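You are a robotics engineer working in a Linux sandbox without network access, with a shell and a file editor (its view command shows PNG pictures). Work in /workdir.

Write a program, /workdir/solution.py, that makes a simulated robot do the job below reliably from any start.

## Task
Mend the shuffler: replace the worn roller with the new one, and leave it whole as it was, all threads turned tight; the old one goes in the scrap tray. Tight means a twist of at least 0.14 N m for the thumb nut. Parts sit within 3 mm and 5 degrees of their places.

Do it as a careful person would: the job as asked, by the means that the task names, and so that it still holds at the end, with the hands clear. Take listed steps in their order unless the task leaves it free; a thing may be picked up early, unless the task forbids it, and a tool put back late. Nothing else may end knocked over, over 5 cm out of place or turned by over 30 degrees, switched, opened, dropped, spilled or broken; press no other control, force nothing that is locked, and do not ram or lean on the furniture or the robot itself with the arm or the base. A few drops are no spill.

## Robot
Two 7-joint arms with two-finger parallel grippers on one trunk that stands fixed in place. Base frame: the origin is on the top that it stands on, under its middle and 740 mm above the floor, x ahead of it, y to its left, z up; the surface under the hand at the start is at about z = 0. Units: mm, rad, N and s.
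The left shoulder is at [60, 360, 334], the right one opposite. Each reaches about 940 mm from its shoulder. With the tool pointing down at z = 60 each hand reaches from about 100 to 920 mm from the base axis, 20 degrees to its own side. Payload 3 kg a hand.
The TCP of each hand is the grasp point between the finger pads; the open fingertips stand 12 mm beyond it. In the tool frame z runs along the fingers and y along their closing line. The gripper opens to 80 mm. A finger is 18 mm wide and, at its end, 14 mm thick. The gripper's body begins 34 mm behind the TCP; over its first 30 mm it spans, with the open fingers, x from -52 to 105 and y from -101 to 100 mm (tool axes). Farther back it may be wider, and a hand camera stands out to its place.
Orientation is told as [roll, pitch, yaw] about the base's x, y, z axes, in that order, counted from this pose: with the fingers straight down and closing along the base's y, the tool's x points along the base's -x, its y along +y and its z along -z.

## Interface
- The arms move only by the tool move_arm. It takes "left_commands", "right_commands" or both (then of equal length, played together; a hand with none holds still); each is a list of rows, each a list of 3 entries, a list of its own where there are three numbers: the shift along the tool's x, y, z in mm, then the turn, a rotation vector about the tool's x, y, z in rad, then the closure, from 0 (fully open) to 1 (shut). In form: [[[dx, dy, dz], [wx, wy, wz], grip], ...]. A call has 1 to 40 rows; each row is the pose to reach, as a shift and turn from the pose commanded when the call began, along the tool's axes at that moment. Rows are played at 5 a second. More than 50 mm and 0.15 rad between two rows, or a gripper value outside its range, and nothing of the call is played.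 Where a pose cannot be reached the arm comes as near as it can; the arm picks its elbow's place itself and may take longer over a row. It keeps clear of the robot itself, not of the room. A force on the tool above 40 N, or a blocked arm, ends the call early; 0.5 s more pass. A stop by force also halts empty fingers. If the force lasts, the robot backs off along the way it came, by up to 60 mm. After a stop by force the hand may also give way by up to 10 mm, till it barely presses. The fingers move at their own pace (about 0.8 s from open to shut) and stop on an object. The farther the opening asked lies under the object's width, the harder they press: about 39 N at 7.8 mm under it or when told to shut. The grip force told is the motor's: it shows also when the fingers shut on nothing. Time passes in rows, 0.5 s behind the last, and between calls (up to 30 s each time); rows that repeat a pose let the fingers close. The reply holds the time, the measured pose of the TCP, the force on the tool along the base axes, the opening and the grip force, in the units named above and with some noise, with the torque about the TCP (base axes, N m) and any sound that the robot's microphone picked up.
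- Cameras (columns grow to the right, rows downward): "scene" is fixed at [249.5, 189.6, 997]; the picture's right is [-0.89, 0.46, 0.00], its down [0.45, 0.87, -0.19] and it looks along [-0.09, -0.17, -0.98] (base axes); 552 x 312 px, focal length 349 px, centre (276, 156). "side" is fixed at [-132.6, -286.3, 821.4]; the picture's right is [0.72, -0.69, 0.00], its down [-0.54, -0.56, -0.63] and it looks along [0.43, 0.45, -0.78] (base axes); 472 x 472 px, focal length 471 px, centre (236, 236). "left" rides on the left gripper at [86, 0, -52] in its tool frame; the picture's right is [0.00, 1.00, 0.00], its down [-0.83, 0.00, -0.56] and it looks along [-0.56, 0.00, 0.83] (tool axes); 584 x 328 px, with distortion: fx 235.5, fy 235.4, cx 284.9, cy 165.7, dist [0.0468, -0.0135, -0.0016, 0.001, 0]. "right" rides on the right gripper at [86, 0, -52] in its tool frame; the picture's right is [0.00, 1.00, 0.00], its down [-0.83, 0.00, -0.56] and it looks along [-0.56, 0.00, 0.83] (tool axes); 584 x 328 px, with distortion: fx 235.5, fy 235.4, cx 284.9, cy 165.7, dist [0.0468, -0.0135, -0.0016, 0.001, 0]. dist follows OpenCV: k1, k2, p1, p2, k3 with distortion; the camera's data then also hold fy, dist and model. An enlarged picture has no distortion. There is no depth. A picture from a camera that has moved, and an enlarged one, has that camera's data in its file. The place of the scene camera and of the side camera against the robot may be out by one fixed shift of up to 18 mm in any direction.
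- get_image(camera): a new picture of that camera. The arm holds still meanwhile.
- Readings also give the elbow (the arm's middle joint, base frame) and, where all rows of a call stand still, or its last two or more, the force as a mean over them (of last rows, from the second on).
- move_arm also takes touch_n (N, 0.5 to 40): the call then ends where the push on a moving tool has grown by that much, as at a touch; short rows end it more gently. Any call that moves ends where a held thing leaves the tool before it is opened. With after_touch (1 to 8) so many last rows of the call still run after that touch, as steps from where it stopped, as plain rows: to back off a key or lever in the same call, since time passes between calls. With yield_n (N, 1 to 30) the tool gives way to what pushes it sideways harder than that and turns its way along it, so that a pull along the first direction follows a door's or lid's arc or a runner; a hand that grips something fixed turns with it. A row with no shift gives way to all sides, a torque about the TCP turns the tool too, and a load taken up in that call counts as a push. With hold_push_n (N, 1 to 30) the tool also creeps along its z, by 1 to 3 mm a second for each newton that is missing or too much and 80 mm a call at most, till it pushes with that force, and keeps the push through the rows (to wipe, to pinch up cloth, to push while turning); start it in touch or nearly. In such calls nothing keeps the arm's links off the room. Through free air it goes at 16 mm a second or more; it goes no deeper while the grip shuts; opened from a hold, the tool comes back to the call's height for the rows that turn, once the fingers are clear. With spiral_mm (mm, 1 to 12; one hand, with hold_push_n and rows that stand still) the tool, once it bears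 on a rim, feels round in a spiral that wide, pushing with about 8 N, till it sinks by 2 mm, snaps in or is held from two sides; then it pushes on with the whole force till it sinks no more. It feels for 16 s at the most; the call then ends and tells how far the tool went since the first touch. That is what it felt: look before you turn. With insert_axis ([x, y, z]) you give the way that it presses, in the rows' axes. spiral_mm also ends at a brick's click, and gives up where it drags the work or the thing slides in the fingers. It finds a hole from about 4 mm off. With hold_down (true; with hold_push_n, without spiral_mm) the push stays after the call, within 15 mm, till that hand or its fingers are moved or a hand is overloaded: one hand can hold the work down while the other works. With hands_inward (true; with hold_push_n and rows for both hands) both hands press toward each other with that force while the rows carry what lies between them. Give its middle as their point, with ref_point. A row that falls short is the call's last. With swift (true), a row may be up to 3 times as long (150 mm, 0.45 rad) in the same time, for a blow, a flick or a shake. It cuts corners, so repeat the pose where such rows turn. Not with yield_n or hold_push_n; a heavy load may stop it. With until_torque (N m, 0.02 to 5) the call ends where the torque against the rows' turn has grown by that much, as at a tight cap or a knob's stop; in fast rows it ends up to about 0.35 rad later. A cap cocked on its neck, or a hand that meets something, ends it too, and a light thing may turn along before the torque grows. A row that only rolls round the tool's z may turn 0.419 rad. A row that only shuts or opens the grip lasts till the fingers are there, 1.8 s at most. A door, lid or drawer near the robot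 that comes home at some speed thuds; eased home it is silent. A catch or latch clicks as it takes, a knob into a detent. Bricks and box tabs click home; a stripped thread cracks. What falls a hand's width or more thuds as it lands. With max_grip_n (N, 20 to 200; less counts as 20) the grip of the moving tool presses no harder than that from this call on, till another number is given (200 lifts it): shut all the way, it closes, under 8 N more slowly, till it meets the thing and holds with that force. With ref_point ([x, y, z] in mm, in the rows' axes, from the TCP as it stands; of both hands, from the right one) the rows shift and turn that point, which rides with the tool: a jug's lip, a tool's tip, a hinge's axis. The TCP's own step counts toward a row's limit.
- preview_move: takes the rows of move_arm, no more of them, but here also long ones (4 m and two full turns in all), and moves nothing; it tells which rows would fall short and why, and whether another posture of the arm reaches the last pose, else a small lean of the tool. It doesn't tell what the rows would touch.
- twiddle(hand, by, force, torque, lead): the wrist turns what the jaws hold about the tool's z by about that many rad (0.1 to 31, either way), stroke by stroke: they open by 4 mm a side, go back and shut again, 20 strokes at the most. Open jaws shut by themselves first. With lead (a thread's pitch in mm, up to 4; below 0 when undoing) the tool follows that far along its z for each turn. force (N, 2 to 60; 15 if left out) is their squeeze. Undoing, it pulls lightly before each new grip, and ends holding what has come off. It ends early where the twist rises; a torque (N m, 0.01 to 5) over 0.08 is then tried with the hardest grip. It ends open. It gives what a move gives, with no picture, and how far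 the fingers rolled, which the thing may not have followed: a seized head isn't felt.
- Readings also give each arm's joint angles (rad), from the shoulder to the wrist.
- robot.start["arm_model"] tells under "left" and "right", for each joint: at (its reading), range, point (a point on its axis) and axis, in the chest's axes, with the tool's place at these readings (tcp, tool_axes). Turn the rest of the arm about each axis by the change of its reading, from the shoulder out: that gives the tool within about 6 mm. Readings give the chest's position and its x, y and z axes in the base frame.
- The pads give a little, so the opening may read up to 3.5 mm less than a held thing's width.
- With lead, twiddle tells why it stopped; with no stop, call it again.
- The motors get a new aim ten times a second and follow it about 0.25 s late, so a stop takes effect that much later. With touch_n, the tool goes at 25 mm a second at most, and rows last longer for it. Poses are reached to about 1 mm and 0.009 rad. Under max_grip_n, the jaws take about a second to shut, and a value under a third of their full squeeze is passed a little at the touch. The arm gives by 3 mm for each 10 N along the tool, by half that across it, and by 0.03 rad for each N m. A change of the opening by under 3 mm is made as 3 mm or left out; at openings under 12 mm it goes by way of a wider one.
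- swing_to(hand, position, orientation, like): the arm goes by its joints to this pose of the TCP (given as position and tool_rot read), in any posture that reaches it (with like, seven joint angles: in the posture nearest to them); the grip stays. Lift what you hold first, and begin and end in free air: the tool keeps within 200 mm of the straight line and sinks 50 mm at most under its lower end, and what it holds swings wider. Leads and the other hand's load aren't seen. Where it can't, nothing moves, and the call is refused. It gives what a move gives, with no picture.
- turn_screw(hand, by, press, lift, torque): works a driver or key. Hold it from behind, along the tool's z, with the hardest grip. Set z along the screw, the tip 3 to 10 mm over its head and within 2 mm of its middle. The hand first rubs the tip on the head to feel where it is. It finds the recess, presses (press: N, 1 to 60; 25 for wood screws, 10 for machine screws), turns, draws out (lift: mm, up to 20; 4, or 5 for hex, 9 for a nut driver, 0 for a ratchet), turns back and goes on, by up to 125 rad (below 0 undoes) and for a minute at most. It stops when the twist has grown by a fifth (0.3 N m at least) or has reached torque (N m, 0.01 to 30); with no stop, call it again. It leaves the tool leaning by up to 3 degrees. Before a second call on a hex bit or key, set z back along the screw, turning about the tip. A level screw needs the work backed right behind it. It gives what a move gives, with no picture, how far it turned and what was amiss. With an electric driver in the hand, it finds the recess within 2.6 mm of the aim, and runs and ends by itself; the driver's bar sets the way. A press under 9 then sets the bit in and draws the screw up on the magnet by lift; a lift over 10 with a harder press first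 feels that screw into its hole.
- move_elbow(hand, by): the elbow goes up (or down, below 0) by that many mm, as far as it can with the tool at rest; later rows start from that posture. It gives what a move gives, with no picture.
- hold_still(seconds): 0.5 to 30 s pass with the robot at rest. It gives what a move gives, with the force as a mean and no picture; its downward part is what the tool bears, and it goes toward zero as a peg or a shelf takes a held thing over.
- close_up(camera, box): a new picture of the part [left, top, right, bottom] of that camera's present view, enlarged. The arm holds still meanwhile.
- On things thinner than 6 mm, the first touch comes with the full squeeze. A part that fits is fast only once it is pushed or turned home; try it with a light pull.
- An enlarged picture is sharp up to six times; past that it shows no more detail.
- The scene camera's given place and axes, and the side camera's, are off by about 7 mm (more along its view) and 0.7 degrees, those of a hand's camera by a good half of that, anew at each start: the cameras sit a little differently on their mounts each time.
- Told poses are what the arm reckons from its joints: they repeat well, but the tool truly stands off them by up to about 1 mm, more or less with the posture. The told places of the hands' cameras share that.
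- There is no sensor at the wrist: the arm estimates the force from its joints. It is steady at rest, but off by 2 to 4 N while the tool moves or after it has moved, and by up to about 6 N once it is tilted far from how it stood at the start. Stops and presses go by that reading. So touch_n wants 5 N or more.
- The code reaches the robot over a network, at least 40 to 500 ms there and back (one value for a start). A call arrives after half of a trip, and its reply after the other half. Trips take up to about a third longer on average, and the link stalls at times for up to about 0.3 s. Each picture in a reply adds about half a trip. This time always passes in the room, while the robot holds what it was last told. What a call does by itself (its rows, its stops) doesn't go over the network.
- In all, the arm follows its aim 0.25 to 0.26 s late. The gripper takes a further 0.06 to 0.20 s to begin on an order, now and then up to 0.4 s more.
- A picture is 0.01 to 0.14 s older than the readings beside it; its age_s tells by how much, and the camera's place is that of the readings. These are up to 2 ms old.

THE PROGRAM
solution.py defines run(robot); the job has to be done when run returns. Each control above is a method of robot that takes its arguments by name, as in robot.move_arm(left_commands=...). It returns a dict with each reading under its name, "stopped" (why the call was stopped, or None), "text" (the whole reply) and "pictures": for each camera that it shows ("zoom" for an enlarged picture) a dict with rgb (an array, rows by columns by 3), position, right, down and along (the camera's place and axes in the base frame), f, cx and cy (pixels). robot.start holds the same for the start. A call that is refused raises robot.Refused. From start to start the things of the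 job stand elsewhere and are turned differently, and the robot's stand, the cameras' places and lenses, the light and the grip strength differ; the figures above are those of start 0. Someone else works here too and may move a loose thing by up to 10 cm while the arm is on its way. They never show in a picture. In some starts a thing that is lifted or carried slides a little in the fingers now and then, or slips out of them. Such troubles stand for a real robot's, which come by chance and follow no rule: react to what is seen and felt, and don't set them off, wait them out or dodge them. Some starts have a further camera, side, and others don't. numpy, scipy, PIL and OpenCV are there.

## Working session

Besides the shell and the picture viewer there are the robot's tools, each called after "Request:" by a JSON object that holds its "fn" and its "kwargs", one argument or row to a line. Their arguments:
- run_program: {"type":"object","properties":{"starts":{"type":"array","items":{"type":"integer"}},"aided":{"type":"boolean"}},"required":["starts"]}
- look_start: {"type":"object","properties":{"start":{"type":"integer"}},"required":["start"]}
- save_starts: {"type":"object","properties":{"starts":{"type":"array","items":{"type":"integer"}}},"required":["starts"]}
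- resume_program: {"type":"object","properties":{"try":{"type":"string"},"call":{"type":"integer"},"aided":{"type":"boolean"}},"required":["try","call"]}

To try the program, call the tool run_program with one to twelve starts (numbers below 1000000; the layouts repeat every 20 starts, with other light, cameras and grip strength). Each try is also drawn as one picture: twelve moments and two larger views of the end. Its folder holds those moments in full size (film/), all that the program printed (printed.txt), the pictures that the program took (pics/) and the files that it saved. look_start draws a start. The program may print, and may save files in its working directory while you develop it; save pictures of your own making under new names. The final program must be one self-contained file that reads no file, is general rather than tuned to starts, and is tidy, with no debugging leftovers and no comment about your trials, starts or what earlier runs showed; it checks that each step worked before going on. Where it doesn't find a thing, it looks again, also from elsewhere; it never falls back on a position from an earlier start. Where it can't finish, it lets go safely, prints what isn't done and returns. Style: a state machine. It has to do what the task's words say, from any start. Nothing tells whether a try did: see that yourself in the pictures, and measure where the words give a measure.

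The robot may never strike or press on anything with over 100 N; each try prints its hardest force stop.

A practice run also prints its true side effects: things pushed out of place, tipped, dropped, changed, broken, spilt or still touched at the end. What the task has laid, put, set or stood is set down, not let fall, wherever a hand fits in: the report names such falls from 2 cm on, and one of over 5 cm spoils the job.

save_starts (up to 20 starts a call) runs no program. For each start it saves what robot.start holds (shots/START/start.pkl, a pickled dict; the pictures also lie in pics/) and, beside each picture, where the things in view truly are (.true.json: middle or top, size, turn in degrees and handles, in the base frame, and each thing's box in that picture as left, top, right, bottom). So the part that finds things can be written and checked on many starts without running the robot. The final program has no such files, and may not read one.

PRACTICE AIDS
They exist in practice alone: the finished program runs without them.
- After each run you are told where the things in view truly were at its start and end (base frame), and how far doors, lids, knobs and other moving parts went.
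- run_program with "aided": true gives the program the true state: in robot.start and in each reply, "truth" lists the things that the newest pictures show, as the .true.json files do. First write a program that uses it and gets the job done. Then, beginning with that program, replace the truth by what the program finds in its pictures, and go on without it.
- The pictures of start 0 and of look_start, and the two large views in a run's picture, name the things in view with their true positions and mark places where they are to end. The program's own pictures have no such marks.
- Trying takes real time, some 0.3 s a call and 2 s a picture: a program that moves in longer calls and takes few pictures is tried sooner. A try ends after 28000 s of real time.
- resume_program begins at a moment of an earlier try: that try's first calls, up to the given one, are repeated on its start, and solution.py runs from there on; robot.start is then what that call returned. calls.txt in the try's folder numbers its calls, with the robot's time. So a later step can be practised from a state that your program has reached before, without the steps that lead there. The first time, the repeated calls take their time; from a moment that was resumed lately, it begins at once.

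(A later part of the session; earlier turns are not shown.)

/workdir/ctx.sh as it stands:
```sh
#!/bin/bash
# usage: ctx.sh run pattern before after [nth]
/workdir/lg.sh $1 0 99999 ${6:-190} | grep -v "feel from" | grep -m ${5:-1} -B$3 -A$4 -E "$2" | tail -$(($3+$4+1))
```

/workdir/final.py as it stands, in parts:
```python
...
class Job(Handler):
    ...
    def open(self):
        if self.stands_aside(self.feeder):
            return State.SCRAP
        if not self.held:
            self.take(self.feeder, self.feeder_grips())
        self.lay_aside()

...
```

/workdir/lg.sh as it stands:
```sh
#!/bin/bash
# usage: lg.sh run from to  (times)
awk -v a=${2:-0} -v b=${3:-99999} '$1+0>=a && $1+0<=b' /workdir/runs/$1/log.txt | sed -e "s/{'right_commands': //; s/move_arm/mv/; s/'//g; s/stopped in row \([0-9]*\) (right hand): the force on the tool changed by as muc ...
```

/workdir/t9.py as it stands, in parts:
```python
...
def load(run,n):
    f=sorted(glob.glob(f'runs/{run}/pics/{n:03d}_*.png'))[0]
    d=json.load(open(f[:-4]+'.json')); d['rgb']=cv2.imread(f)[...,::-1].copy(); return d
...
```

```bash
cd /workdir; cat dev.py tl2.py ims.py; ls runs | tail -30
```

```text
# ================================================================ development only
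import time as _time, pickle as _pickle, sys as _sys, traceback as _tb
np.set_printoptions(precision=2, suppress=True, linewidth=220)
_log = open('log.txt', 'w', buffering=1)
_state = dict(n=0, t=0, truth={})
def log(*a): print('%7.1f' % _state['t'], *a, file=_log)
def _show(T): return np.r_[T[:3, 3], np.degrees(Rotation.from_matrix(T[:3, :3]).as_euler('xyz'))].round(1)
class _Robot:
    def __init__(s, r): s._r = r; s.start = r.start; s.Refused = r.Refused; s.count = 0
    def __getattr__(s, name):
        f = getattr(s._r, name)
        def g(**kw):
            s.count += 1
            if name == 'move_arm' and _state.get('drop') is not None and 'right_commands' in kw:
                rows = kw['right_commands']; k = _state['drop']
                if k < len(rows):
                    _state['drop'] = None
                    rows = [[a, b, c if i < k else max(0, 1 - (_state['w'] + 9) / 80)] for i, (a, b, c) in enumerate(rows[:k + 3])]
                    f(right_commands=rows + rows[-1:]); o = f(right_commands=[[[0, 0, 0], [0, 0, 0], 1]] * 2)
                    o['stopped'] = 'the held thing left the tool'; _state['t'] = o['t']
                    log('!! INJECTED DROP at', o['right_position'], 'row', k); return o
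                _state['drop'] -= len(rows)
            o = f(**kw); _state['t'] = o.get('t', _state['t'])
            short = {k: (len(v) if k.endswith('commands') else v) for k, v in kw.items()}
            if name == 'preview_move':
                if 'fall short' in o['text']: log('   preview', o['text'][:170].replace('\n', ' '))
                return o
            if name == 'close_up':
                _state['raw'] = o['pictures']['zoom']
                if o.get('truth'):
                    now = ['%s %s %d/%s' % (t['name'], [int(v) for v in t.get('centre', t.get('top'))], t['yaw'], t.get('tilt')) for t in o['truth']]
                    fresh = [t for t in now if t not in _state['truth']]
                    for t in fresh: _state['truth'][t] = 1
                    if fresh: log('      truth', '; '.join(fresh))
                return o
            if name == 'twiddle' and not _state.get('tw'): _state['tw'] = log('keys', [k for k in o if not k.startswith(('left', 'right'))]) or 1
            extra = ' | '.join(l for l in o['text'].split('chest axes')[-1].split('\n')[1:] if not l.startswith(('head pan', 'stops so far')))
            if name != 'hold_still' or extra:
                log('   #%d' % s.count, name, short, '->', o['right_position'], o['right_tool_rot'], 'F', o['right_ft_force'], 'w', o['right_grip_width'], o['right_gripper_force'], 'el', [int(v) for v in o['right_elbow']], ('>> ' + extra[:400]) if extra else '', ('STOP ' + o['stopped'][:60]) if o['stopped'] else '')
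            return o
        return g
def _overlay(pic, solids, T, others):
    sc = 1.5
    im = cv2.resize((np.clip(pic.rgb, 0, 1) ** .8 * 255).astype('u1')[..., ::-1], None, fx=sc, fy=sc, interpolation=cv2.INTER_CUBIC).copy()
    P, N, w = edge_marks(pic, solids, T, others, 1.0, 1.5)
    if len(P):
        m = (apply(inverse(pic.camera) @ T, P) * N).sum(1)
        for a, ww, mm in zip(pic.project(apply(T, P))[0], w, m):
            c = (255, 0, 255) if ww < .3 else (0, 255, 0) if abs(mm) < .3 else (0, 255, 255) if abs(mm) < .7 else (255, 128, 0)
            cv2.circle(im, tuple(int(x) for x in np.round(((a + .5) * sc - .5) * 8)), 8, c, -1, cv2.LINE_AA, 3)
    return im
_fit = fit
def fit(pictures, solids, guess, spread, others, reaches, mount=None):
    t0 = _time.process_time()
    T, share, m = _fit(pictures, solids, guess, spread, others, reaches, mount)
    _state['n'] += 1; n = _state['n']
    fr = _sys._getframe(1); who = None
    while fr and (fr.f_code.co_name in ('fit_thing', 'refit', '<genexpr>', 'best')): fr = fr.f_back
    who = fr.f_locals.get('thing'); who = who.name if who else '?'
    if fr.f_code.co_name == 'trial':
        _state.setdefault('tr', []).append('%.2f' % share); _state['hp'] = pictures[0]; _state['hs'] = (solids, guess, others)
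        return T, share, m
    if fr.f_code.co_name == 'tumbled':
        _state.setdefault('tum', []).append('%.2f' % share); _state['pics'] = pictures
        return T, share, m
    log(' fit%03d' % n, who, fr.f_code.co_name, 'pics', len(pictures), 'share %.2f' % share, _show(T), 'd', (twist_of(inverse(guess) @ T) * [1, 1, 1, 57.3, 57.3, 57.3]).round(2), '' if m is None else 'mount %s' % (twist_of(m) * [1, 1, 1, 57.3, 57.3, 57.3]), '%.1fs' % (_time.process_time() - t0))
    if len(pictures) == 1 or mount is not None:
        cv2.imwrite('fit%03d.jpg' % n, _overlay(pictures[-1], solids, T, others), [cv2.IMWRITE_JPEG_QUALITY, 85])
        if share < 0.55 or spread is IN_HAND:
            p = pictures[-1]
            _pickle.dump(dict(raw=p.raw, gains=p.gains, camera=p.camera, guess=guess, T=T, spread=spread, reaches=reaches,
                              solids=[(type(s).__name__, vars(s)) for s in solids],
                              others=[([(type(s).__name__, vars(s)) for s in so], U) for so, U in others]), open('fit%03d.pkl' % n, 'wb'))
    return T, share, m
_init = Picture.__init__
def _pinit(self, raw, gains, *a):
    _init(self, raw, gains, *a); self.raw, self.gains = raw, gains
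Picture.__init__ = _pinit
_search = search
def search(pictures, solids, key, *a, **k):
    t0 = _time.process_time()
    T, score = _search(pictures, solids, key, *a, **k)
    log(' search', key, '%.2f' % score, None if T is None else _show(T), '%.1fs' % (_time.process_time() - t0))
    return T, score
def _wrap(name):
    f = getattr(Job, name)
    def g(self, *a, **k):
        log('==', name.upper(), *[x.name for x in a if isinstance(x, Thing)])
        try:
            r = f(self, *a, **k)
        except Exception as e:
            log('!!', name, repr(e)); raise
        if isinstance(r, Grip): log('   grip', _show(r.tool @ TOOL_DOWN), r.opening, twist_of(r.turn)[3:])
        return r
    setattr(Job, name, g)
for _n in [s.name.lower() for s in State if s is not State.DONE] + ['reach_round', 'lay', 'seat', 'find', 'locate']: _wrap(_n)
_feel = Handler.feel
def _feel2(self, goal, *a, **k):
    log('   feel from err', (self.arm.stance - goal).round(3)); r = _feel(self, goal, *a, **k); log('   feel end err', (self.arm.stance - goal).round(3)); return r
Handler.feel = _feel2
_locate = Job.locate
def _locate2(self, thing):
    _state['tum'] = []
    try: _locate(self, thing)
    finally:
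        log('   located', thing.name, _show(thing.place), thing.level, 'centre', apply(thing.place, (thing.cloud.max(0) + thing.cloud.min(0)) / 2).round(1), 'tilt %d' % np.degrees(np.arccos(np.clip(thing.place[2, 2], -1, 1))), ' '.join(_state['tum']))
        for p in _state.pop('pics', []):
            _state['n'] += 1
            cv2.imwrite('fit%03d.jpg' % _state['n'], _overlay(p, thing.solids, thing.place, self.parts([thing])), [cv2.IMWRITE_JPEG_QUALITY, 85])
        log('   overlays up to', _state['n'])
Job.locate = _locate2
_ch = Handler.check_hold
def _ch2(self):
    _state['tr'] = []; t = self.held; before = t.local
    _ch(self); _state['n'] += 1; n = _state['n']
    log(' hold%03d' % n, t.name, 'kept' if t.local is before else 'd %s' % (twist_of(t.local @ inverse(before)) * [1, 1, 1, 57.3, 57.3, 57.3]).round(1), 'centre', apply(t.place, (t.cloud.max(0) + t.cloud.min(0)) / 2).round(1), 'tilt %d' % np.degrees(np.arccos(np.clip(t.place[2, 2], -1, 1))), ' '.join(_state['tr'][:14]), len(_state['tr']))
    cv2.imwrite('fit%03d.jpg' % n, _overlay(_state['hp'], t.solids, t.place, self.parts()), [cv2.IMWRITE_JPEG_QUALITY, 85])
Handler.check_hold = _ch2
import os as _os, re as _re
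_START = int((_re.findall(r'start(\d+)', _os.getcwd()) or [0])[0]); log('cwd', _os.getcwd())
_rng = np.random.default_rng(_START); _dropped = set()
_visit = Mover.visit
def _visit2(self, options, tries=40):
    who = _sys._getframe(1).f_code.co_name
    if 100000 <= _START < 200000 and self.held and who == 'carry':
        key = (id(self.held), _sys._getframe(2).f_code.co_name)
        if key not in _dropped:
            _dropped.add(key)
            if _rng.random() < 0.6:
                go = self.go
                def go2(path, **k):
                    if _rng.random() < 0.35: path = [raised(p, _rng.uniform(20, 60)) for p in path[:-1]] + path[-1:]
                    n = len(between([self.arm.stance] + list(path), 45, .14))
                    _state['drop'], _state['w'] = int(_rng.integers(0, max(1, n - 1))), self.held_width
                    return go(path, **k)
                self.go = go2
                try: return _visit(self, options, tries)
                finally: del self.go; _state['drop'] = None
    return _visit(self, options, tries)
Mover.visit = _visit2
def run(robot):
    try:
        Job(_Robot(robot)).run()
    except Exception:
        log(_tb.format_exc()); print(_tb.format_exc()[-600:])
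import pickle,time,glob,json
exec(open('/workdir/final.py').read())
np.set_printoptions(precision=2,suppress=True,linewidth=200)
def truths(s):
    th={}
    for f in sorted(glob.glob(f'/workdir/shots/{s%20}/pics/*.true.json')):
        for t in json.load(open(f))['things']: th[t['name']]=t
    return th
def tpose(t,z=0):
    c=t.get('centre',t.get('top')); return upright(c[0],c[1],z,np.radians(t['yaw']))
def job(s):
    class R: start=pickle.load(open(f'/workdir/shots/{s}/start.pkl','rb'))
    j=Job(R); th=truths(s)
    j.shuffler.put(tpose(th['card feeder'])); j.new.put(tpose(th['new roller'],19)); j.tray.put(tpose(th['scrap tray'])); j.leaflet.put(tpose(th['leaflet']))
    return j
import sys,cv2,numpy as np,glob
nc=int(sys.argv[1]); fs=[]; run=None
for a in sys.argv[2:]:
    if '_start' in a and '/' not in a: run=a
    elif a.isdigit(): fs.append((f'/workdir/runs/{run}/fit{int(a):03d}.jpg',run[-3:]+' '+a))
    else: fs.append((a,a[-18:]))
W=1500//nc; ims=[]
for f,l in fs:
    im=cv2.imread(f)
    if im is None: im=np.zeros((100,100,3),'u1')
    s=min(W/im.shape[1],W*.75/im.shape[0]); im=cv2.resize(im,None,fx=s,fy=s,interpolation=cv2.INTER_AREA); cv2.putText(im,l,(4,16),0,.55,(255,255,255),1,cv2.LINE_AA); ims.append(im)
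H=max(i.shape[0] for i in ims); M=np.zeros((H*-(-len(ims)//nc),W*nc,3),'u1')
for k,i in enumerate(ims): M[k//nc*H:k//nc*H+i.shape[0],k%nc*W:k%nc*W+i.shape[1]]=i
cv2.imwrite('/workdir/v/a.png',M)
014_start6
014_start7
014_start8
015_start4
016_start1
016_start100000
016_start4
016_start7
017_start1
017_start16
017_start4
017_start7
018_start15
018_start16
018_start18
018_start3
018_start4
018_start7
019_start22
019_start23
019_start24
019_start25
019_start26
019_start27
019_start28
019_start29
019_start30
019_start35
019_start36
019_start38
```

```bash
cd /workdir; cp -r src old/src_019; ./ctx.sh 019_start26 'something is in the way' 14 6 1 230; echo ......; grep -n "STOP\|!!" runs/019_start26/log.txt | cut -c1-260 | tail -22; cat runs/019_start26/printed.txt | tail -5
```

```text
 644.9 truth worn roller [236, 124, 111] -93/13
 644.9 hold109 worn roller d [-0.1 0.2 -0.7 -0. 0.5 0. ] centre [235.9 124.4 110.8] tilt 0 0.59 0.53 0.59 0.44 0.31 0.59 0.32 0.23 0.49 0.49 0.49 0.34 0.48 0.40 45
 651.7 #194 mv 17} -> [205.4, -180.5, 69.5] [0.003, 0.288, 0.997] F [-0.2, 1.9, -0.9] w 20.4 38.8 el [136, -353, 652] 
 652.8 truth worn roller [205, -182, 66] -37/21
 652.8 fit110 scrap tray confirm pics 1 share 0.74 [ 203.4 -200.7 1.6 0. -0. -90. ] d [ 0.96 -0.15 1.55 0.03 -0. 0.16] 0.0s
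 652.8 fit111 scrap tray confirm pics 1 share 0.85 [ 203.7 -200.7 1.9 0.2 -0.1 -89.8] d [ 0.93 0.17 1.9 0.15 -0.1 0.26] 0.1s
 652.8 fit112 scrap tray confirm pics 1 share 0.86 [ 203.7 -200.7 1.9 0.2 -0.1 -89.8] d [ 0.93 0.17 1.9 0.16 -0.09 0.27] 0.1s
 652.8 fit113 scrap tray confirm pics 3 share 0.59 [ 203.5 -200. 1.2 0.2 0. -90. ] d [-0.73 -0.2 1.19 0.17 0.05 -0.17] 0.1s
 654.4 truth worn roller [205, -181, 66] -37/21
 654.4 hold115 worn roller d [-0.4 -0.1 0. 0. 0.1 -0.1] centre [ 204.7 -181.5 65.7] tilt 17 0.82 1
 655.7 #199 mv 2} -> [204.5, -180.4, 50.4] [-0.002, 0.279, 0.983] F [0.8, 0.9, 0.7] w 20.4 38.9 el [140, -314, 647] 
 656.7 #200 mv 11, touch_n: 5.0} -> [204.4, -180.6, 50.4] [-0.001, 0.281, 0.984] F [0.8, 0.8, 0.8] w 20.4 39.4 el [140, -314, 647] 
 656.7 feel end err [ 0.07 0.37 31.05 -0. -0. -0.01]
 658.4 #201 mv 2} -> [204.8, -181.2, 84.8] [0.0, 0.279, 0.988] F [2.2, 0.6, -0.4] w 20.4 39.3 el [154, -410, 642] 
 658.4 !! lay Retry(something is in the way of the worn roller)
 658.4 !! scrap Retry(something is in the way of the worn roller)
 658.4 == RECOVER
 659.4 #202 mv 2} -> [205.1, -180.6, 115.5] [0.0, 0.279, 0.986] F [1.8, 0.1, -2.9] w 20.4 39.2 el [149, -469, 628] 
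 660.5 truth worn roller [204, -182, 112] -37/20
 660.5 fit116 shuffler confirm pics 1 share 0.00 [236.8 149.3 0. 0. 0. -93.3] d [0. 0. 0. 0. 0. 0.] 0.0s
 660.5 fit117 shuffler confirm pics 1 share 0.00 [236.8 149.3 0. 0. 0. -93.3] d [0. 0. 0. 0. 0. 0.] 0.0s
......
373:  792.6 !! lay Retry('something is in the way of the worn roller')
374:  792.6 !! scrap Retry('something is in the way of the worn roller')
411:  825.1 !! lay Retry('something is in the way of the worn roller')
412:  825.1 !! scrap Retry('something is in the way of the worn roller')
448:  859.3 !! lay Retry('something is in the way of the worn roller')
449:  859.3 !! scrap Retry('something is in the way of the worn roller')
487:  893.8 !! lay Retry('something is in the way of the worn roller')
488:  893.8 !! scrap Retry('something is in the way of the worn roller')
525:  928.2 !! lay Retry('something is in the way of the worn roller')
526:  928.2 !! scrap Retry('something is in the way of the worn roller')
563:  962.0 !! lay Retry('something is in the way of the worn roller')
564:  962.0 !! scrap Retry('something is in the way of the worn roller')
604:  997.4 !! lay Retry('something is in the way of the worn roller')
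605:  997.4 !! scrap Retry('something is in the way of the worn roller')
641: 1030.9 !! lay Retry('something is in the way of the worn roller')
642: 1030.9 !! scrap Retry('something is in the way of the worn roller')
647: 1037.8    #522 move_arm {'right_commands': 19} -> [589.2, -275.5, 61.3] [-0.007, -0.014, 1.072] F [0.1, 1.4, -1.6] w 20.4 39.4 el [281, -468, 548] >> stopped in row 18 (right hand): the force on the tool passed its limit at 91 N (the readings are from aft
648: 1037.8 !! lay Retry('the arm stopped on its way: stopped in row 18 (right hand): the force on the tool passed its limit at 91 N (the readings are from after the stop); the commanded pose is now the measured one')
650: 1039.0    #523 move_arm {'right_commands': 21, 'touch_n': 5.0} -> [589.1, -275.1, 58.1] [-0.004, -0.01, 1.073] F [0.1, 0.5, -1.9] w 20.4 39.4 el [282, -468, 546] >> stopped in row 3 (right hand): the force on the tool changed by as much as was asked; the 
651: 1040.1    #524 move_arm {'right_commands': 20, 'touch_n': 5.0} -> [588.6, -275.5, 55.0] [-0.002, -0.01, 1.075] F [0.2, 0.9, -3.2] w 20.4 39.5 el [285, -468, 544] >> stopped in row 3 (right hand): the force on the tool changed by as much as was asked; the 
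652: 1041.8    #525 move_arm {'right_commands': 19, 'touch_n': 5.0} -> [589.0, -274.8, 44.4] [-0.003, -0.01, 1.075] F [0.1, 1.5, -2.1] w 20.4 38.7 el [289, -481, 531] >> stopped in row 6 (right hand): the force on the tool changed by as much as was asked; the 
653: 1043.1    #526 move_arm {'right_commands': 15, 'touch_n': 5.0} -> [588.7, -275.7, 40.5] [-0.002, -0.01, 1.075] F [0.7, 0.4, -2.5] w 20.4 38.9 el [291, -482, 529] >> stopped in row 3 (right hand): the force on the tool changed by as much as was asked; the 
While putting the worn roller in the scrap tray: something is in the way of the worn roller.
While putting the worn roller in the scrap tray: something is in the way of the worn roller.
While putting the worn roller in the scrap tray: something is in the way of the worn roller.
While putting the worn roller in the scrap tray: something is in the way of the worn roller.
Not done: putting the worn roller in the scrap tray; fitting the new roller; putting the card feeder back; screwing the thumb nuts tight; checking the work.
```

```bash
cd /workdir; python3 - <<'E'
import pickle
s=pickle.load(open('shots/6/start.pkl','rb'))
import numpy as np
np.set_printoptions(precision=3,suppress=True,linewidth=200)
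for k,v in s['arm_model']['right'].items(): print(k,np.array(v))
print(s['chest position'])
E
ls runs/019_start26 | grep -v fit; ls runs/019_start26/film
```

```text
at [ 0.565 -0.038  0.097  2.077  0.004  1.101  0.66 ]
range [[-2.862  2.862]
 [-1.728  1.728]
 [-2.862  2.862]
 [ 0.105  3.037]
 [-2.862  2.862]
 [-0.576  3.124]
 [-3.648  2.077]]
point [[  60.  -360.     0. ]
 [  60.  -360.     0. ]
 [  50.  -366.3  315.8]
 [ 115.  -315.7  318.9]
 [ 414.8  -82.5  218.8]
 [ 414.8  -82.5  218.8]
 [ 484.4  -28.5  111.8]]
axis [[ 0.     0.     1.   ]
 [-0.536  0.844  0.   ]
 [-0.032 -0.02   0.999]
 [-0.615  0.789 -0.004]
 [ 0.705  0.547 -0.452]
 [-0.613  0.79  -0.   ]
 [ 0.    -0.    -1.   ]]
slides [False False False False False False False]
tcp [484.4 -28.5  11.8]
tool_axes [[-1.  0. -0.]
 [ 0.  1. -0.]
 [ 0. -0. -1.]]
[-0.1, 0.0, 333.9]
calls.txt
film
film.png
log.txt
pics
printed.txt
solution.py
00_0s.png
01_17s.png
02_33s.png
03_60s.png
04_147s.png
05_280s.png
06_395s.png
07_543s.png
08_636s.png
09_785s.png
10_921s.png
11_1051s.png
```

View /workdir/runs/019_start26/film.png

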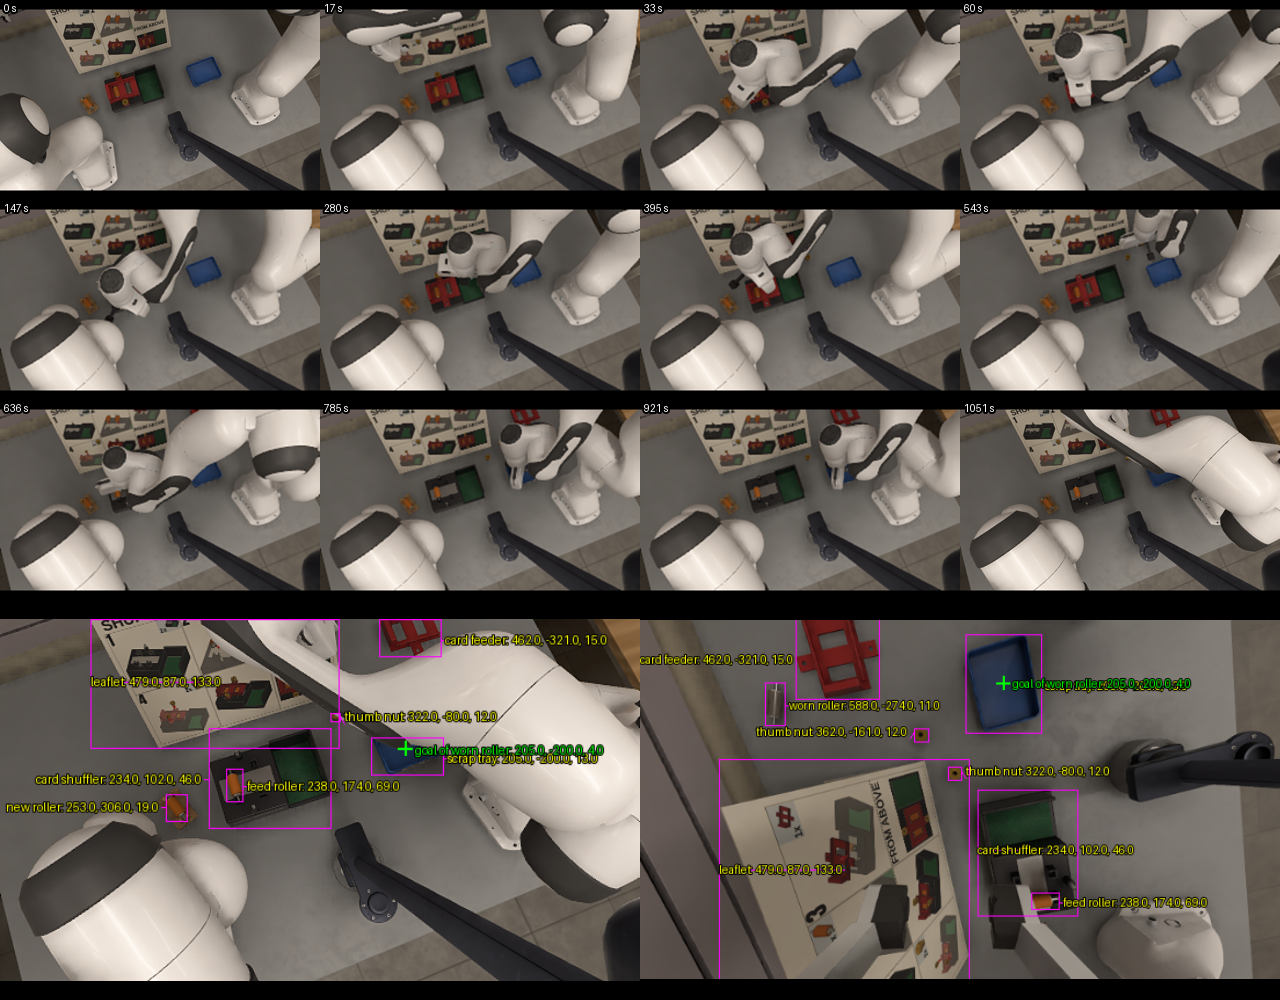

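```bash
cd /workdir; sed -n 640,660p runs/019_start26/log.txt | cut -c1-420; grep -n "#199\|#200\|#194" runs/019_start26/log.txt | cut -c1-500; sed -n 195,202p runs/019_start26/calls.txt | cut -c1-400
```

```text
 1030.9    #517 move_arm {'right_commands': 2} -> [205.6, -181.0, 90.1] [0.003, 0.274, 1.078] F [0.7, -0.9, -4.6] w 20.4 39.3 el [159, -425, 638]  
 1030.9 !! lay Retry('something is in the way of the worn roller')
 1030.9 !! scrap Retry('something is in the way of the worn roller')
 1030.9 == LAY
 1032.2       truth worn roller [204, -182, 87] -32/20
 1032.2  hold305 worn roller d [ 0.3  0.4 -0.1 -0.  -0.1  0. ] centre [ 204.1 -182.5   86.5] tilt 16 0.77 1
 1033.4    #520 move_elbow {'hand': 'right', 'by': 300} -> [205.5, -181.0, 89.8] [0.003, 0.274, 1.078] F [0.7, -1.1, -3.7] w 20.4 39.0 el [150, -416, 642]  
 1037.8    #522 move_arm {'right_commands': 19} -> [589.2, -275.5, 61.3] [-0.007, -0.014, 1.072] F [0.1, 1.4, -1.6] w 20.4 39.4 el [281, -468, 548] >> stopped in row 18 (right hand): the force on the tool passed its limit at 91 N (the readings are from after the stop); the commanded pose is now the measured one STOP stopped in row 18 (right hand): the force on the tool passed
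 1037.8 !! lay Retry('the arm stopped on its way: stopped in row 18 (right hand): the force on the tool passed its limit at 91 N (the readings are from after the stop); the commanded pose is now the measured one')
 1037.8    feel from err [ 0.   0.  61.3  0.   0.   0. ]
 1039.0    #523 move_arm {'right_commands': 21, 'touch_n': 5.0} -> [589.1, -275.1, 58.1] [-0.004, -0.01, 1.073] F [0.1, 0.5, -1.9] w 20.4 39.4 el [282, -468, 546] >> stopped in row 3 (right hand): the force on the tool changed by as much as was asked; the commanded pose now lies on the row's line, as far along as the tool got STOP stopped in row 3 (right hand): the force on the tool changed
 1040.1    #524 move_arm {'right_commands': 20, 'touch_n': 5.0} -> [588.6, -275.5, 55.0] [-0.002, -0.01, 1.075] F [0.2, 0.9, -3.2] w 20.4 39.5 el [285, -468, 544] >> stopped in row 3 (right hand): the force on the tool changed by as much as was asked; the commanded pose now lies on the row's line, as far along as the tool got STOP stopped in row 3 (right hand): the force on the tool changed
 1041.8    #525 move_arm {'right_commands': 19, 'touch_n': 5.0} -> [589.0, -274.8, 44.4] [-0.003, -0.01, 1.075] F [0.1, 1.5, -2.1] w 20.4 38.7 el [289, -481, 531] >> stopped in row 6 (right hand): the force on the tool changed by as much as was asked; the commanded pose now lies on the row's line, as far along as the tool got STOP stopped in row 6 (right hand): the force on the tool changed
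 1043.1    #526 move_arm {'right_commands': 15, 'touch_n': 5.0} -> [588.7, -275.7, 40.5] [-0.002, -0.01, 1.075] F [0.7, 0.4, -2.5] w 20.4 38.9 el [291, -482, 529] >> stopped in row 3 (right hand): the force on the tool changed by as much as was asked; the commanded pose now lies on the row's line, as far along as the tool got STOP stopped in row 3 (right hand): the force on the tool changed
 1043.1    feel end err [-0.5  -0.2  40.5   0.01  0.    0.  ]
 1044.5    #527 move_arm {'right_commands': 2} -> [588.8, -275.7, 40.4] [-0.002, -0.01, 1.075] F [0.8, 0.6, -2.1] w 33.3 0.1 el [291, -482, 529]  
 1045.6    #528 move_arm {'right_commands': 3} -> [588.5, -276.2, 85.5] [-0.002, -0.01, 1.075] F [0.4, -1.8, -3.0] w 33.3 0.1 el [268, -482, 554]  
 1046.9    #529 move_elbow {'hand': 'right', 'by': 300} -> [588.6, -276.0, 85.4] [-0.002, -0.01, 1.075] F [0.2, 0.1, -1.3] w 33.3 0.1 el [265, -418, 581]  
 1051.0    #531 move_arm {'right_commands': 17} -> [333.7, -60.8, 399.4] [-0.003, 0.397, 1.298] F [0.3, -0.5, -0.6] w 33.3 0.0 el [-71, -198, 585]  
212:  651.7    #194 move_arm {'right_commands': 17} -> [205.4, -180.5, 69.5] [0.003, 0.288, 0.997] F [-0.2, 1.9, -0.9] w 20.4 38.8 el [136, -353, 652]  
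220:  655.7    #199 move_arm {'right_commands': 2} -> [204.5, -180.4, 50.4] [-0.002, 0.279, 0.983] F [0.8, 0.9, 0.7] w 20.4 38.9 el [140, -314, 647]  
222:  656.7    #200 move_arm {'right_commands': 11, 'touch_n': 5.0} -> [204.4, -180.6, 50.4] [-0.001, 0.281, 0.984] F [0.8, 0.8, 0.8] w 20.4 39.4 el [140, -314, 647]  
195 652.8 s hold_still
196 652.9 s close_up
197 654.4 s hold_still
198 654.5 s close_up
199 655.7 s move_arm
200 656.7 s move_arm
201 658.4 s move_arm
202 659.4 s move_arm
```

```bash
cd /workdir; cat ortho.py | head -40; ls runs/019_start26/pics | head -20; ls shots/6/pics
```

```text
import numpy as np,cv2,pickle,sys
def ortho(pic,c,yaw,z,ext=(-75,75,-75,75),s=6,grid=10,gam=.7):
    a=np.radians(yaw); xs=np.arange(ext[0],ext[1],1/s); ys=np.arange(ext[3],ext[2],-1/s)
    X,Y=np.meshgrid(xs,ys)
    P=np.stack([c[0]+np.cos(a)*X-np.sin(a)*Y,c[1]+np.sin(a)*X+np.cos(a)*Y,np.full_like(X,z)],-1)-pic['position']
    d=P@pic['along']; u=pic['cx']+pic['f']*(P@pic['right'])/d; v=pic['cy']+pic['f']*(P@pic['down'])/d
    im=cv2.remap(pic['rgb'],u.astype('f4'),v.astype('f4'),cv2.INTER_CUBIC)[...,::-1]
    im=(255*(im/255.)**gam).astype('u1').copy()
    for g in range(-300,301,grid):
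        x=int(round((g-ext[0])*s)); y=int(round((ext[3]-g)*s))
        ov=im.copy(); cv2.line(ov,(x,0),(x,im.shape[0]),(255,255,0),1); cv2.line(ov,(0,y),(im.shape[1],y),(255,255,0),1)
        im=cv2.addWeighted(im,.7,ov,.3,0)
        cv2.putText(im,str(g),(x+1,10),0,.35,(0,255,255),1); cv2.putText(im,str(g),(1,y-1),0,.35,(0,255,255),1)
    return im
def ld(f): return pickle.load(open(f,'rb'))
000_left.json
000_left.png
000_right.json
000_right.png
000_scene.json
000_scene.png
000_side.json
000_side.png
008_zoom.json
008_zoom.png
010_zoom.json
010_zoom.png
015_zoom.json
015_zoom.png
020_zoom.json
020_zoom.png
025_zoom.json
025_zoom.png
030_zoom.json
030_zoom.png
000_left.json
000_left.png
000_left.true.json
000_right.json
000_right.png
000_right.true.json
000_scene.json
000_scene.png
000_scene.true.json
000_side.json
000_side.png
000_side.true.json
```

```bash
cd /workdir; python3 - <<'E'
import cv2,numpy as np
ims=[]
for s in (0,3,6,9,12,15,17,18,19):
    im=cv2.imread(f'shots/{s}/pics/000_right.png'); im=cv2.resize(im,(500,281)); cv2.putText(im,str(s),(4,20),0,.7,(255,255,255),2); ims.append(im)
cv2.imwrite('v/a.png',np.vstack([np.hstack(ims[i:i+3]) for i in (0,3,6)]))
E
```

```text
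(no output)
```

View /workdir/v/a.png

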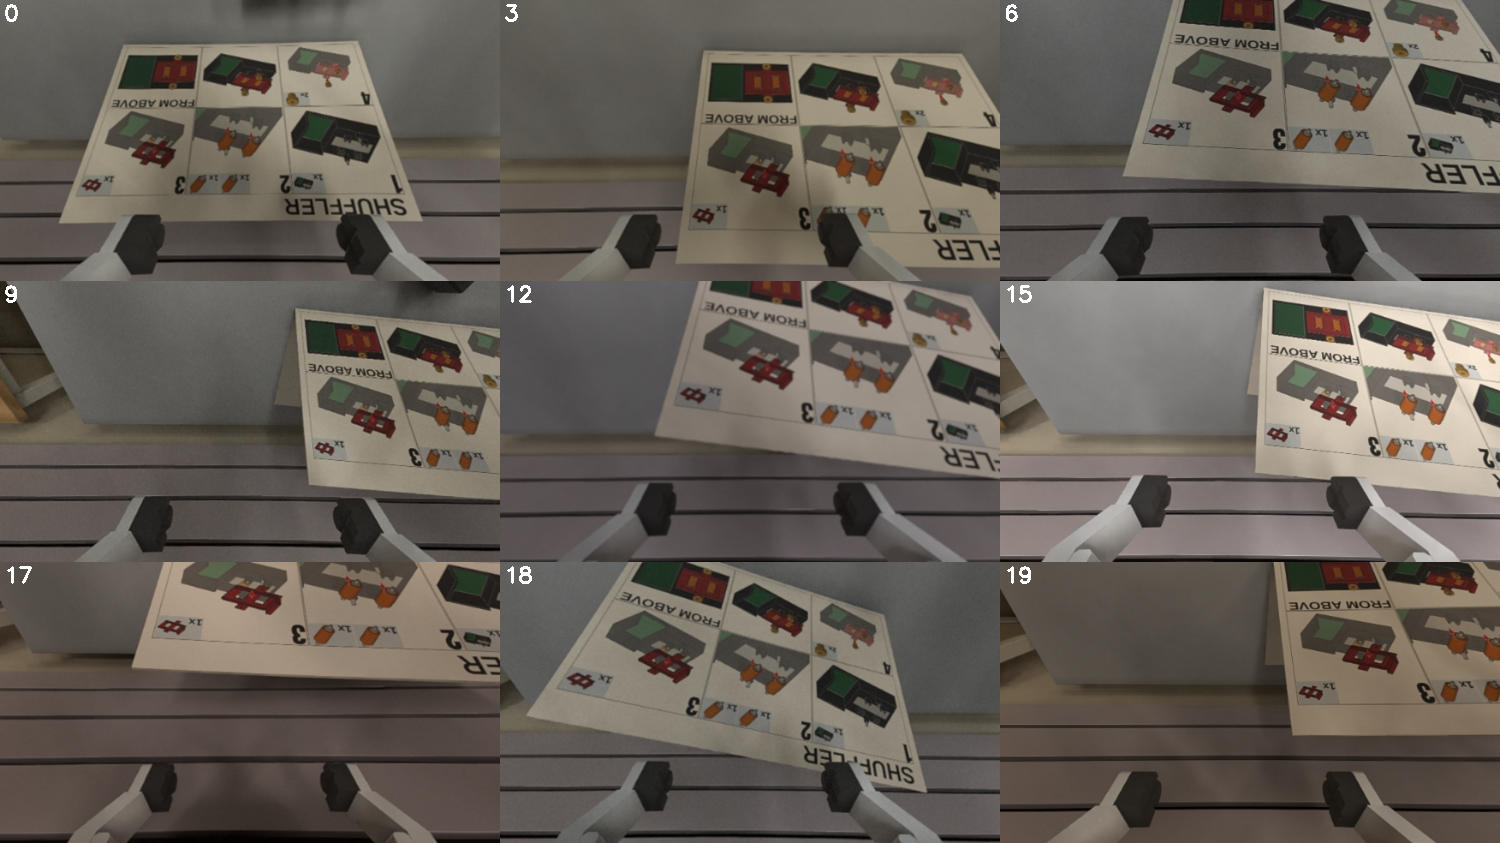

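```bash
cd /workdir; python3 - <<'E'
import cv2,numpy as np,pickle
def ray(s,u,v):
    p=pickle.load(open(f'shots/{s}/start.pkl','rb'))['pictures']['right']
    u=u*584/500; v=v*328/281
    K=np.array([[p['f'],0,p['cx']],[0,p.get('fy',p['f']),p['cy']],[0,0,1]])
    n=cv2.undistortPoints(np.array([[[u,v]]],float),K,np.array(p.get('dist',[0]*5),float))[0,0]
    return np.array(p['position']),np.array(p['along'])+n[0]*np.array(p['right'])+n[1]*np.array(p['down'])
def at(s,u,v,z):
    e,r=ray(s,u,v); return (e+r*(z-e[2])/r[2]).round()
for s,pts in {0:[(40,140),(40,160),(460,140)],3:[(100,158),(100,181)],6:[(60,144),(60,167)],9:[(200,143),(200,160),(84,142),(20,5)],12:[(80,152),(80,170)],15:[(150,154),(150,174),(57,153),(5,75)],17:[(80,91),(80,110),(33,90)],18:[(450,152),(450,171)],19:[(150,122),(150,142),(60,122),(15,50)]}.items():
    print(s,[(at(s,*p,0).tolist()) for p in pts], 'floor',at(s,*pts[1],-740), 'skirt',at(s,*pts[1],-660))
E
```

```text
0 [[677.0, -462.0, 0.0], [740.0, -496.0, 0.0], [679.0, 552.0, 0.0]] floor [ 1344. -1433.  -740.] skirt [ 1279. -1332.  -660.]
3 [[729.0, -336.0, 0.0], [802.0, -365.0, 0.0]] floor [ 1544. -1085.  -740.] skirt [ 1464. -1007.  -660.]
6 [[674.0, -459.0, 0.0], [745.0, -495.0, 0.0]] floor [ 1393. -1363.  -740.] skirt [ 1323. -1269.  -660.]
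9 [[776.0, -359.0, 0.0], [831.0, -366.0, 0.0], [774.0, -642.0, 0.0], [497.0, -624.0, 0.0]] floor [1438. -573. -740.] skirt [1372. -550. -660.]
12 [[772.0, -352.0, 0.0], [830.0, -378.0, 0.0]] floor [ 1496. -1162.  -740.] skirt [ 1424. -1077.  -660.]
15 [[762.0, -322.0, 0.0], [830.0, -340.0, -0.0], [760.0, -545.0, 0.0], [573.0, -546.0, 0.0]] floor [1526. -803. -740.] skirt [1450. -752. -660.]
17 [[681.0, -492.0, 0.0], [723.0, -511.0, 0.0], [680.0, -582.0, 0.0]] floor [ 1078. -1153.  -740.] skirt [ 1040. -1083.  -660.]
18 [[777.0, 569.0, 0.0], [838.0, 603.0, 0.0]] floor [1510. 1578. -740.] skirt [1437. 1473. -660.]
19 [[724.0, -399.0, 0.0], [779.0, -413.0, 0.0], [726.0, -596.0, 0.0], [579.0, -600.0, 0.0]] floor [1282. -826. -740.] skirt [1228. -781. -660.]
```

```bash
cd /workdir; grep -H "passed its limit" runs/*/log.txt | grep -v '!!' | sed 's/>>.*limit at/ LIMIT/; s/(the readings.*//' | cut -c1-260; echo; grep -H "touch_n" runs/01[4-9]*/log.txt | grep STOP | awk '{print $1}' | sort | uniq -c | sort -rn | head -5; python3 - <<'E'
import json,glob
for f in sorted(glob.glob('/workdir/shots/6/pics/*.true.json')):
    for t in json.load(open(f))['things']: print(f[-20:],{k:v for k,v in t.items() if k!='box'})
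E
```

```text
runs/014_start7/log.txt:  262.8    #66 move_arm {'right_commands': 6, 'touch_n': 5.0} -> [380.4, -99.7, 30.4] [0.003, 0.002, -0.466] F [-1.5, 1.3, 1.8] w 20.2 45.1 el [242, -298, 598]  LIMIT 40 N 
runs/014_start7/log.txt:  269.2    #72 move_arm {'right_commands': 6, 'touch_n': 5.0} -> [380.0, -100.3, 30.1] [-0.003, -0.001, -0.466] F [-0.9, 0.2, 1.7] w 20.2 44.4 el [241, -296, 598]  LIMIT 40 N 
runs/016_start1/log.txt:  599.9    #138 move_arm {'right_commands': 12} -> [271.2, 97.9, 99.3] [-0.012, -0.019, 1.548] F [1.2, 0.2, 2.0] w 22.4 38.2 el [169, -223, 609]  LIMIT 95 N 
runs/017_start7/log.txt:  525.5    #115 move_arm {'right_commands': 11, 'touch_n': 5.0} -> [419.5, -179.6, 24.5] [-0.002, -0.042, -2.883] F [-0.2, 1.5, 1.5] w 20.5 47.5 el [247, -323, 599]  LIMIT 40 N 
runs/019_start26/log.txt: 1037.8    #522 move_arm {'right_commands': 19} -> [589.2, -275.5, 61.3] [-0.007, -0.014, 1.072] F [0.1, 1.4, -1.6] w 20.4 39.4 el [281, -468, 548]  LIMIT 91 N 

     31 runs/019_start36/log.txt:
     19 runs/019_start25/log.txt:
     18 runs/019_start24/log.txt:
     18 runs/014_start7/log.txt:
     17 runs/019_start29/log.txt:
s/000_left.true.json {'name': 'card shuffler', 'centre': [236.0, 104.0, 46.0], 'size': [220.0, 136.0, 91.0], 'yaw': -94.0, 'tilt': 0, 'foot_top_z': [0.0, 91.0]}
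s/000_left.true.json {'name': 'card feeder', 'centre': [239.0, 150.0, 90.0], 'size': [120.0, 136.0, 30.0], 'yaw': -94.0, 'tilt': 0, 'foot_top_z': [75.0, 105.0]}
s/000_left.true.json {'name': 'feed roller', 'centre': [241.0, 175.0, 69.0], 'size': [22.0, 68.0, 22.0], 'yaw': -94.0, 'tilt': 9, 'foot_top_z': [56.0, 82.0]}
s/000_left.true.json {'name': 'new roller', 'centre': [253.0, 306.0, 19.0], 'size': [22.0, 68.0, 22.0], 'yaw': -73.0, 'tilt': 11, 'foot_top_z': [6.0, 32.0]}
s/000_left.true.json {'name': 'thumb nut', 'centre': [181.0, 155.0, 91.0], 'size': [21.0, 21.0, 24.0], 'yaw': -94.0, 'tilt': 0, 'foot_top_z': [79.0, 103.0]}
s/000_left.true.json {'name': 'thumb nut', 'centre': [297.0, 146.0, 91.0], 'size': [21.0, 21.0, 24.0], 'yaw': -94.0, 'tilt': 0, 'foot_top_z': [79.0, 103.0]}
s/000_left.true.json {'name': 'worn roller', 'centre': [237.0, 125.0, 69.0], 'size': [22.0, 68.0, 22.0], 'yaw': -94.0, 'tilt': 9, 'foot_top_z': [56.0, 82.0]}
s/000_left.true.json {'name': 'scrap tray', 'top': [205.0, -200.0, 4.0], 'size': [120.0, 90.0], 'yaw': -90.0}
s/000_left.true.json {'name': 'leaflet', 'centre': [479.0, 87.0, 133.0], 'size': [420.0, 193.0, 265.0], 'yaw': -94.0, 'tilt': 0, 'foot_top_z': [0.0, 265.0]}
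s/000_left.true.json {'name': 'roller rest', 'centre': [253.0, 306.0, 11.0], 'size': [50.0, 80.0, 21.0], 'yaw': -73.0, 'tilt': 0, 'foot_top_z': [0.0, 21.0]}
/000_right.true.json {'name': 'card shuffler', 'centre': [236.0, 104.0, 46.0], 'size': [220.0, 136.0, 91.0], 'yaw': -94.0, 'tilt': 0, 'foot_top_z': [0.0, 91.0]}
/000_right.true.json {'name': 'card feeder', 'centre': [239.0, 150.0, 90.0], 'size': [120.0, 136.0, 30.0], 'yaw': -94.0, 'tilt': 0, 'foot_top_z': [75.0, 105.0]}
/000_right.true.json {'name': 'feed roller', 'centre': [241.0, 175.0, 69.0], 'size': [22.0, 68.0, 22.0], 'yaw': -94.0, 'tilt': 9, 'foot_top_z': [56.0, 82.0]}
/000_right.true.json {'name': 'new roller', 'centre': [253.0, 306.0, 19.0], 'size': [22.0, 68.0, 22.0], 'yaw': -73.0, 'tilt': 11, 'foot_top_z': [6.0, 32.0]}
/000_right.true.json {'name': 'thumb nut', 'centre': [181.0, 155.0, 91.0], 'size': [21.0, 21.0, 24.0], 'yaw': -94.0, 'tilt': 0, 'foot_top_z': [79.0, 103.0]}
/000_right.true.json {'name': 'thumb nut', 'centre': [297.0, 146.0, 91.0], 'size': [21.0, 21.0, 24.0], 'yaw': -94.0, 'tilt': 0, 'foot_top_z': [79.0, 103.0]}
/000_right.true.json {'name': 'worn roller', 'centre': [237.0, 125.0, 69.0], 'size': [22.0, 68.0, 22.0], 'yaw': -94.0, 'tilt': 9, 'foot_top_z': [56.0, 82.0]}
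/000_right.true.json {'name': 'scrap tray', 'top': [205.0, -200.0, 4.0], 'size': [120.0, 90.0], 'yaw': -90.0}
/000_right.true.json {'name': 'leaflet', 'centre': [479.0, 87.0, 133.0], 'size': [420.0, 193.0, 265.0], 'yaw': -94.0, 'tilt': 0, 'foot_top_z': [0.0, 265.0]}
/000_right.true.json {'name': 'roller rest', 'centre': [253.0, 306.0, 11.0], 'size': [50.0, 80.0, 21.0], 'yaw': -73.0, 'tilt': 0, 'foot_top_z': [0.0, 21.0]}
/000_scene.true.json {'name': 'card shuffler', 'centre': [236.0, 104.0, 46.0], 'size': [220.0, 136.0, 91.0], 'yaw': -94.0, 'tilt': 0, 'foot_top_z': [0.0, 91.0]}
/000_scene.true.json {'name': 'card feeder', 'centre': [239.0, 150.0, 90.0], 'size': [120.0, 136.0, 30.0], 'yaw': -94.0, 'tilt': 0, 'foot_top_z': [75.0, 105.0]}
/000_scene.true.json {'name': 'feed roller', 'centre': [241.0, 175.0, 69.0], 'size': [22.0, 68.0, 22.0], 'yaw': -94.0, 'tilt': 9, 'foot_top_z': [56.0, 82.0]}
/000_scene.true.json {'name': 'new roller', 'centre': [253.0, 306.0, 19.0], 'size': [22.0, 68.0, 22.0], 'yaw': -73.0, 'tilt': 11, 'foot_top_z': [6.0, 32.0]}
/000_scene.true.json {'name': 'thumb nut', 'centre': [181.0, 155.0, 91.0], 'size': [21.0, 21.0, 24.0], 'yaw': -94.0, 'tilt': 0, 'foot_top_z': [79.0, 103.0]}
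/000_scene.true.json {'name': 'thumb nut', 'centre': [297.0, 146.0, 91.0], 'size': [21.0, 21.0, 24.0], 'yaw': -94.0, 'tilt': 0, 'foot_top_z': [79.0, 103.0]}
/000_scene.true.json {'name': 'worn roller', 'centre': [237.0, 125.0, 69.0], 'size': [22.0, 68.0, 22.0], 'yaw': -94.0, 'tilt': 9, 'foot_top_z': [56.0, 82.0]}
/000_scene.true.json {'name': 'scrap tray', 'top': [205.0, -200.0, 4.0], 'size': [120.0, 90.0], 'yaw': -90.0}
/000_scene.true.json {'name': 'leaflet', 'centre': [479.0, 87.0, 133.0], 'size': [420.0, 193.0, 265.0], 'yaw': -94.0, 'tilt': 0, 'foot_top_z': [0.0, 265.0]}
/000_scene.true.json {'name': 'roller rest', 'centre': [253.0, 306.0, 11.0], 'size': [50.0, 80.0, 21.0], 'yaw': -73.0, 'tilt': 0, 'foot_top_z': [0.0, 21.0]}
s/000_side.true.json {'name': 'card shuffler', 'centre': [236.0, 104.0, 46.0], 'size': [220.0, 136.0, 91.0], 'yaw': -94.0, 'tilt': 0, 'foot_top_z': [0.0, 91.0]}
s/000_side.true.json {'name': 'card feeder', 'centre': [239.0, 150.0, 90.0], 'size': [120.0, 136.0, 30.0], 'yaw': -94.0, 'tilt': 0, 'foot_top_z': [75.0, 105.0]}
s/000_side.true.json {'name': 'feed roller', 'centre': [241.0, 175.0, 69.0], 'size': [22.0, 68.0, 22.0], 'yaw': -94.0, 'tilt': 9, 'foot_top_z': [56.0, 82.0]}
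s/000_side.true.json {'name': 'new roller', 'centre': [253.0, 306.0, 19.0], 'size': [22.0, 68.0, 22.0], 'yaw': -73.0, 'tilt': 11, 'foot_top_z': [6.0, 32.0]}
s/000_side.true.json {'name': 'thumb nut', 'centre': [181.0, 155.0, 91.0], 'size': [21.0, 21.0, 24.0], 'yaw': -94.0, 'tilt': 0, 'foot_top_z': [79.0, 103.0]}
s/000_side.true.json {'name': 'thumb nut', 'centre': [297.0, 146.0, 91.0], 'size': [21.0, 21.0, 24.0], 'yaw': -94.0, 'tilt': 0, 'foot_top_z': [79.0, 103.0]}
s/000_side.true.json {'name': 'worn roller', 'centre': [237.0, 125.0, 69.0], 'size': [22.0, 68.0, 22.0], 'yaw': -94.0, 'tilt': 9, 'foot_top_z': [56.0, 82.0]}
s/000_side.true.json {'name': 'scrap tray', 'top': [205.0, -200.0, 4.0], 'size': [120.0, 90.0], 'yaw': -90.0}
s/000_side.true.json {'name': 'leaflet', 'centre': [479.0, 87.0, 133.0], 'size': [420.0, 193.0, 265.0], 'yaw': -94.0, 'tilt': 0, 'foot_top_z': [0.0, 265.0]}
s/000_side.true.json {'name': 'roller rest', 'centre': [253.0, 306.0, 11.0], 'size': [50.0, 80.0, 21.0], 'yaw': -73.0, 'tilt': 0, 'foot_top_z': [0.0, 21.0]}
```

```bash
cd /workdir; python3 ims.py 2 runs/019_start26/film/11_1051s.png runs/019_start26/pics/000_side.png runs/019_start26/pics/008_zoom.png runs/019_start26/pics/010_zoom.png; grep -n "LEAFLET\|cream" runs/019_start26/log.txt | head; sed -n 1,22p runs/019_start26/log.txt | cut -c1-220
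```

```text
10:   16.6  search cream 0.77 [486.1  91.3   0.    0.    0.  -94.7] 0.4s
    0.0 cwd /workdir/runs/019_start26
    0.0 == PARK
    5.4    #1 move_arm {'left_commands': 23} -> [550.1, -37.3, 283.9] [0.0, 0.0, 0.0] F [0.3, -0.2, 0.4] w 80.1 0.1 el [173, -290, 632]  
    6.8    #2 move_arm {'right_commands': 4} -> [549.9, -37.9, 400.3] [0.0, 0.0, 0.0] F [-0.7, 0.7, -1.6] w 80.1 0.0 el [149, -303, 642]  
    6.8 == SURVEY
   10.7    #4 move_arm {'right_commands': 16} -> [335.3, -59.4, 399.3] [0.0, 0.398, 1.3] F [2.0, 0.2, -0.8] w 80.1 0.1 el [50, -343, 660]  
   11.7       truth card shuffler [236, 104, 46] -94/0; card feeder [239, 150, 90] -94/0; feed roller [241, 175, 69] -94/9; new roller [253, 306, 19] -73/11; thumb nut [181, 155, 91] -94/0; thumb nut [297, 146, 91] -94/0
   15.5    #10 move_arm {'right_commands': 9} -> [334.9, 179.6, 399.7] [0.0, 0.399, 1.299] F [-0.7, -1.3, -0.4] w 80.1 0.0 el [177, -179, 579]  
   16.6       truth roller rest [253, 306, 11] -73/0
   16.6  search cream 0.77 [486.1  91.3   0.    0.    0.  -94.7] 0.4s
   16.6  fit001 ? survey pics 2 share 0.97 [482.4  92.3  -3.9   1.1   0.4 -93.7] d [-0.79 -3.77 -3.89  1.14  0.43  0.98]  0.1s
   20.7    #14 move_arm {'right_commands': 14} -> [299.5, 280.2, 310.1] [0.002, 0.002, 1.702] F [-0.1, 2.4, 0.6] w 80.1 0.1 el [175, -179, 580]  
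   21.8  search red 0.70 [245.6 155.5   0.    0.    0.  -95.6] 0.3s
   21.8  search red 0.83 [245.6 160.2   0.    0.    0.  -96. ] 0.3s
   21.8  search red 0.14 [260.3 228.    0.    0.    0.  -28.3] 0.3s
   21.8  search blue 0.73 [ 209.5 -192.1    0.     0.     0.   -90.4] 0.3s
   21.8  search blue 0.00 None 0.0s
   21.8  search blue 0.00 None 0.0s
   21.8  search orange 0.88 [260.4 296.3  19.    0.    0.  114.1] 0.2s
   21.8  search orange 0.90 [260.4 305.9  19.    0.    0.  106.9] 0.2s
   21.8  search orange 0.97 [256.6 309.6  19.    0.    0.  -72.9] 0.2s
   21.8 == CALIBRATE
```

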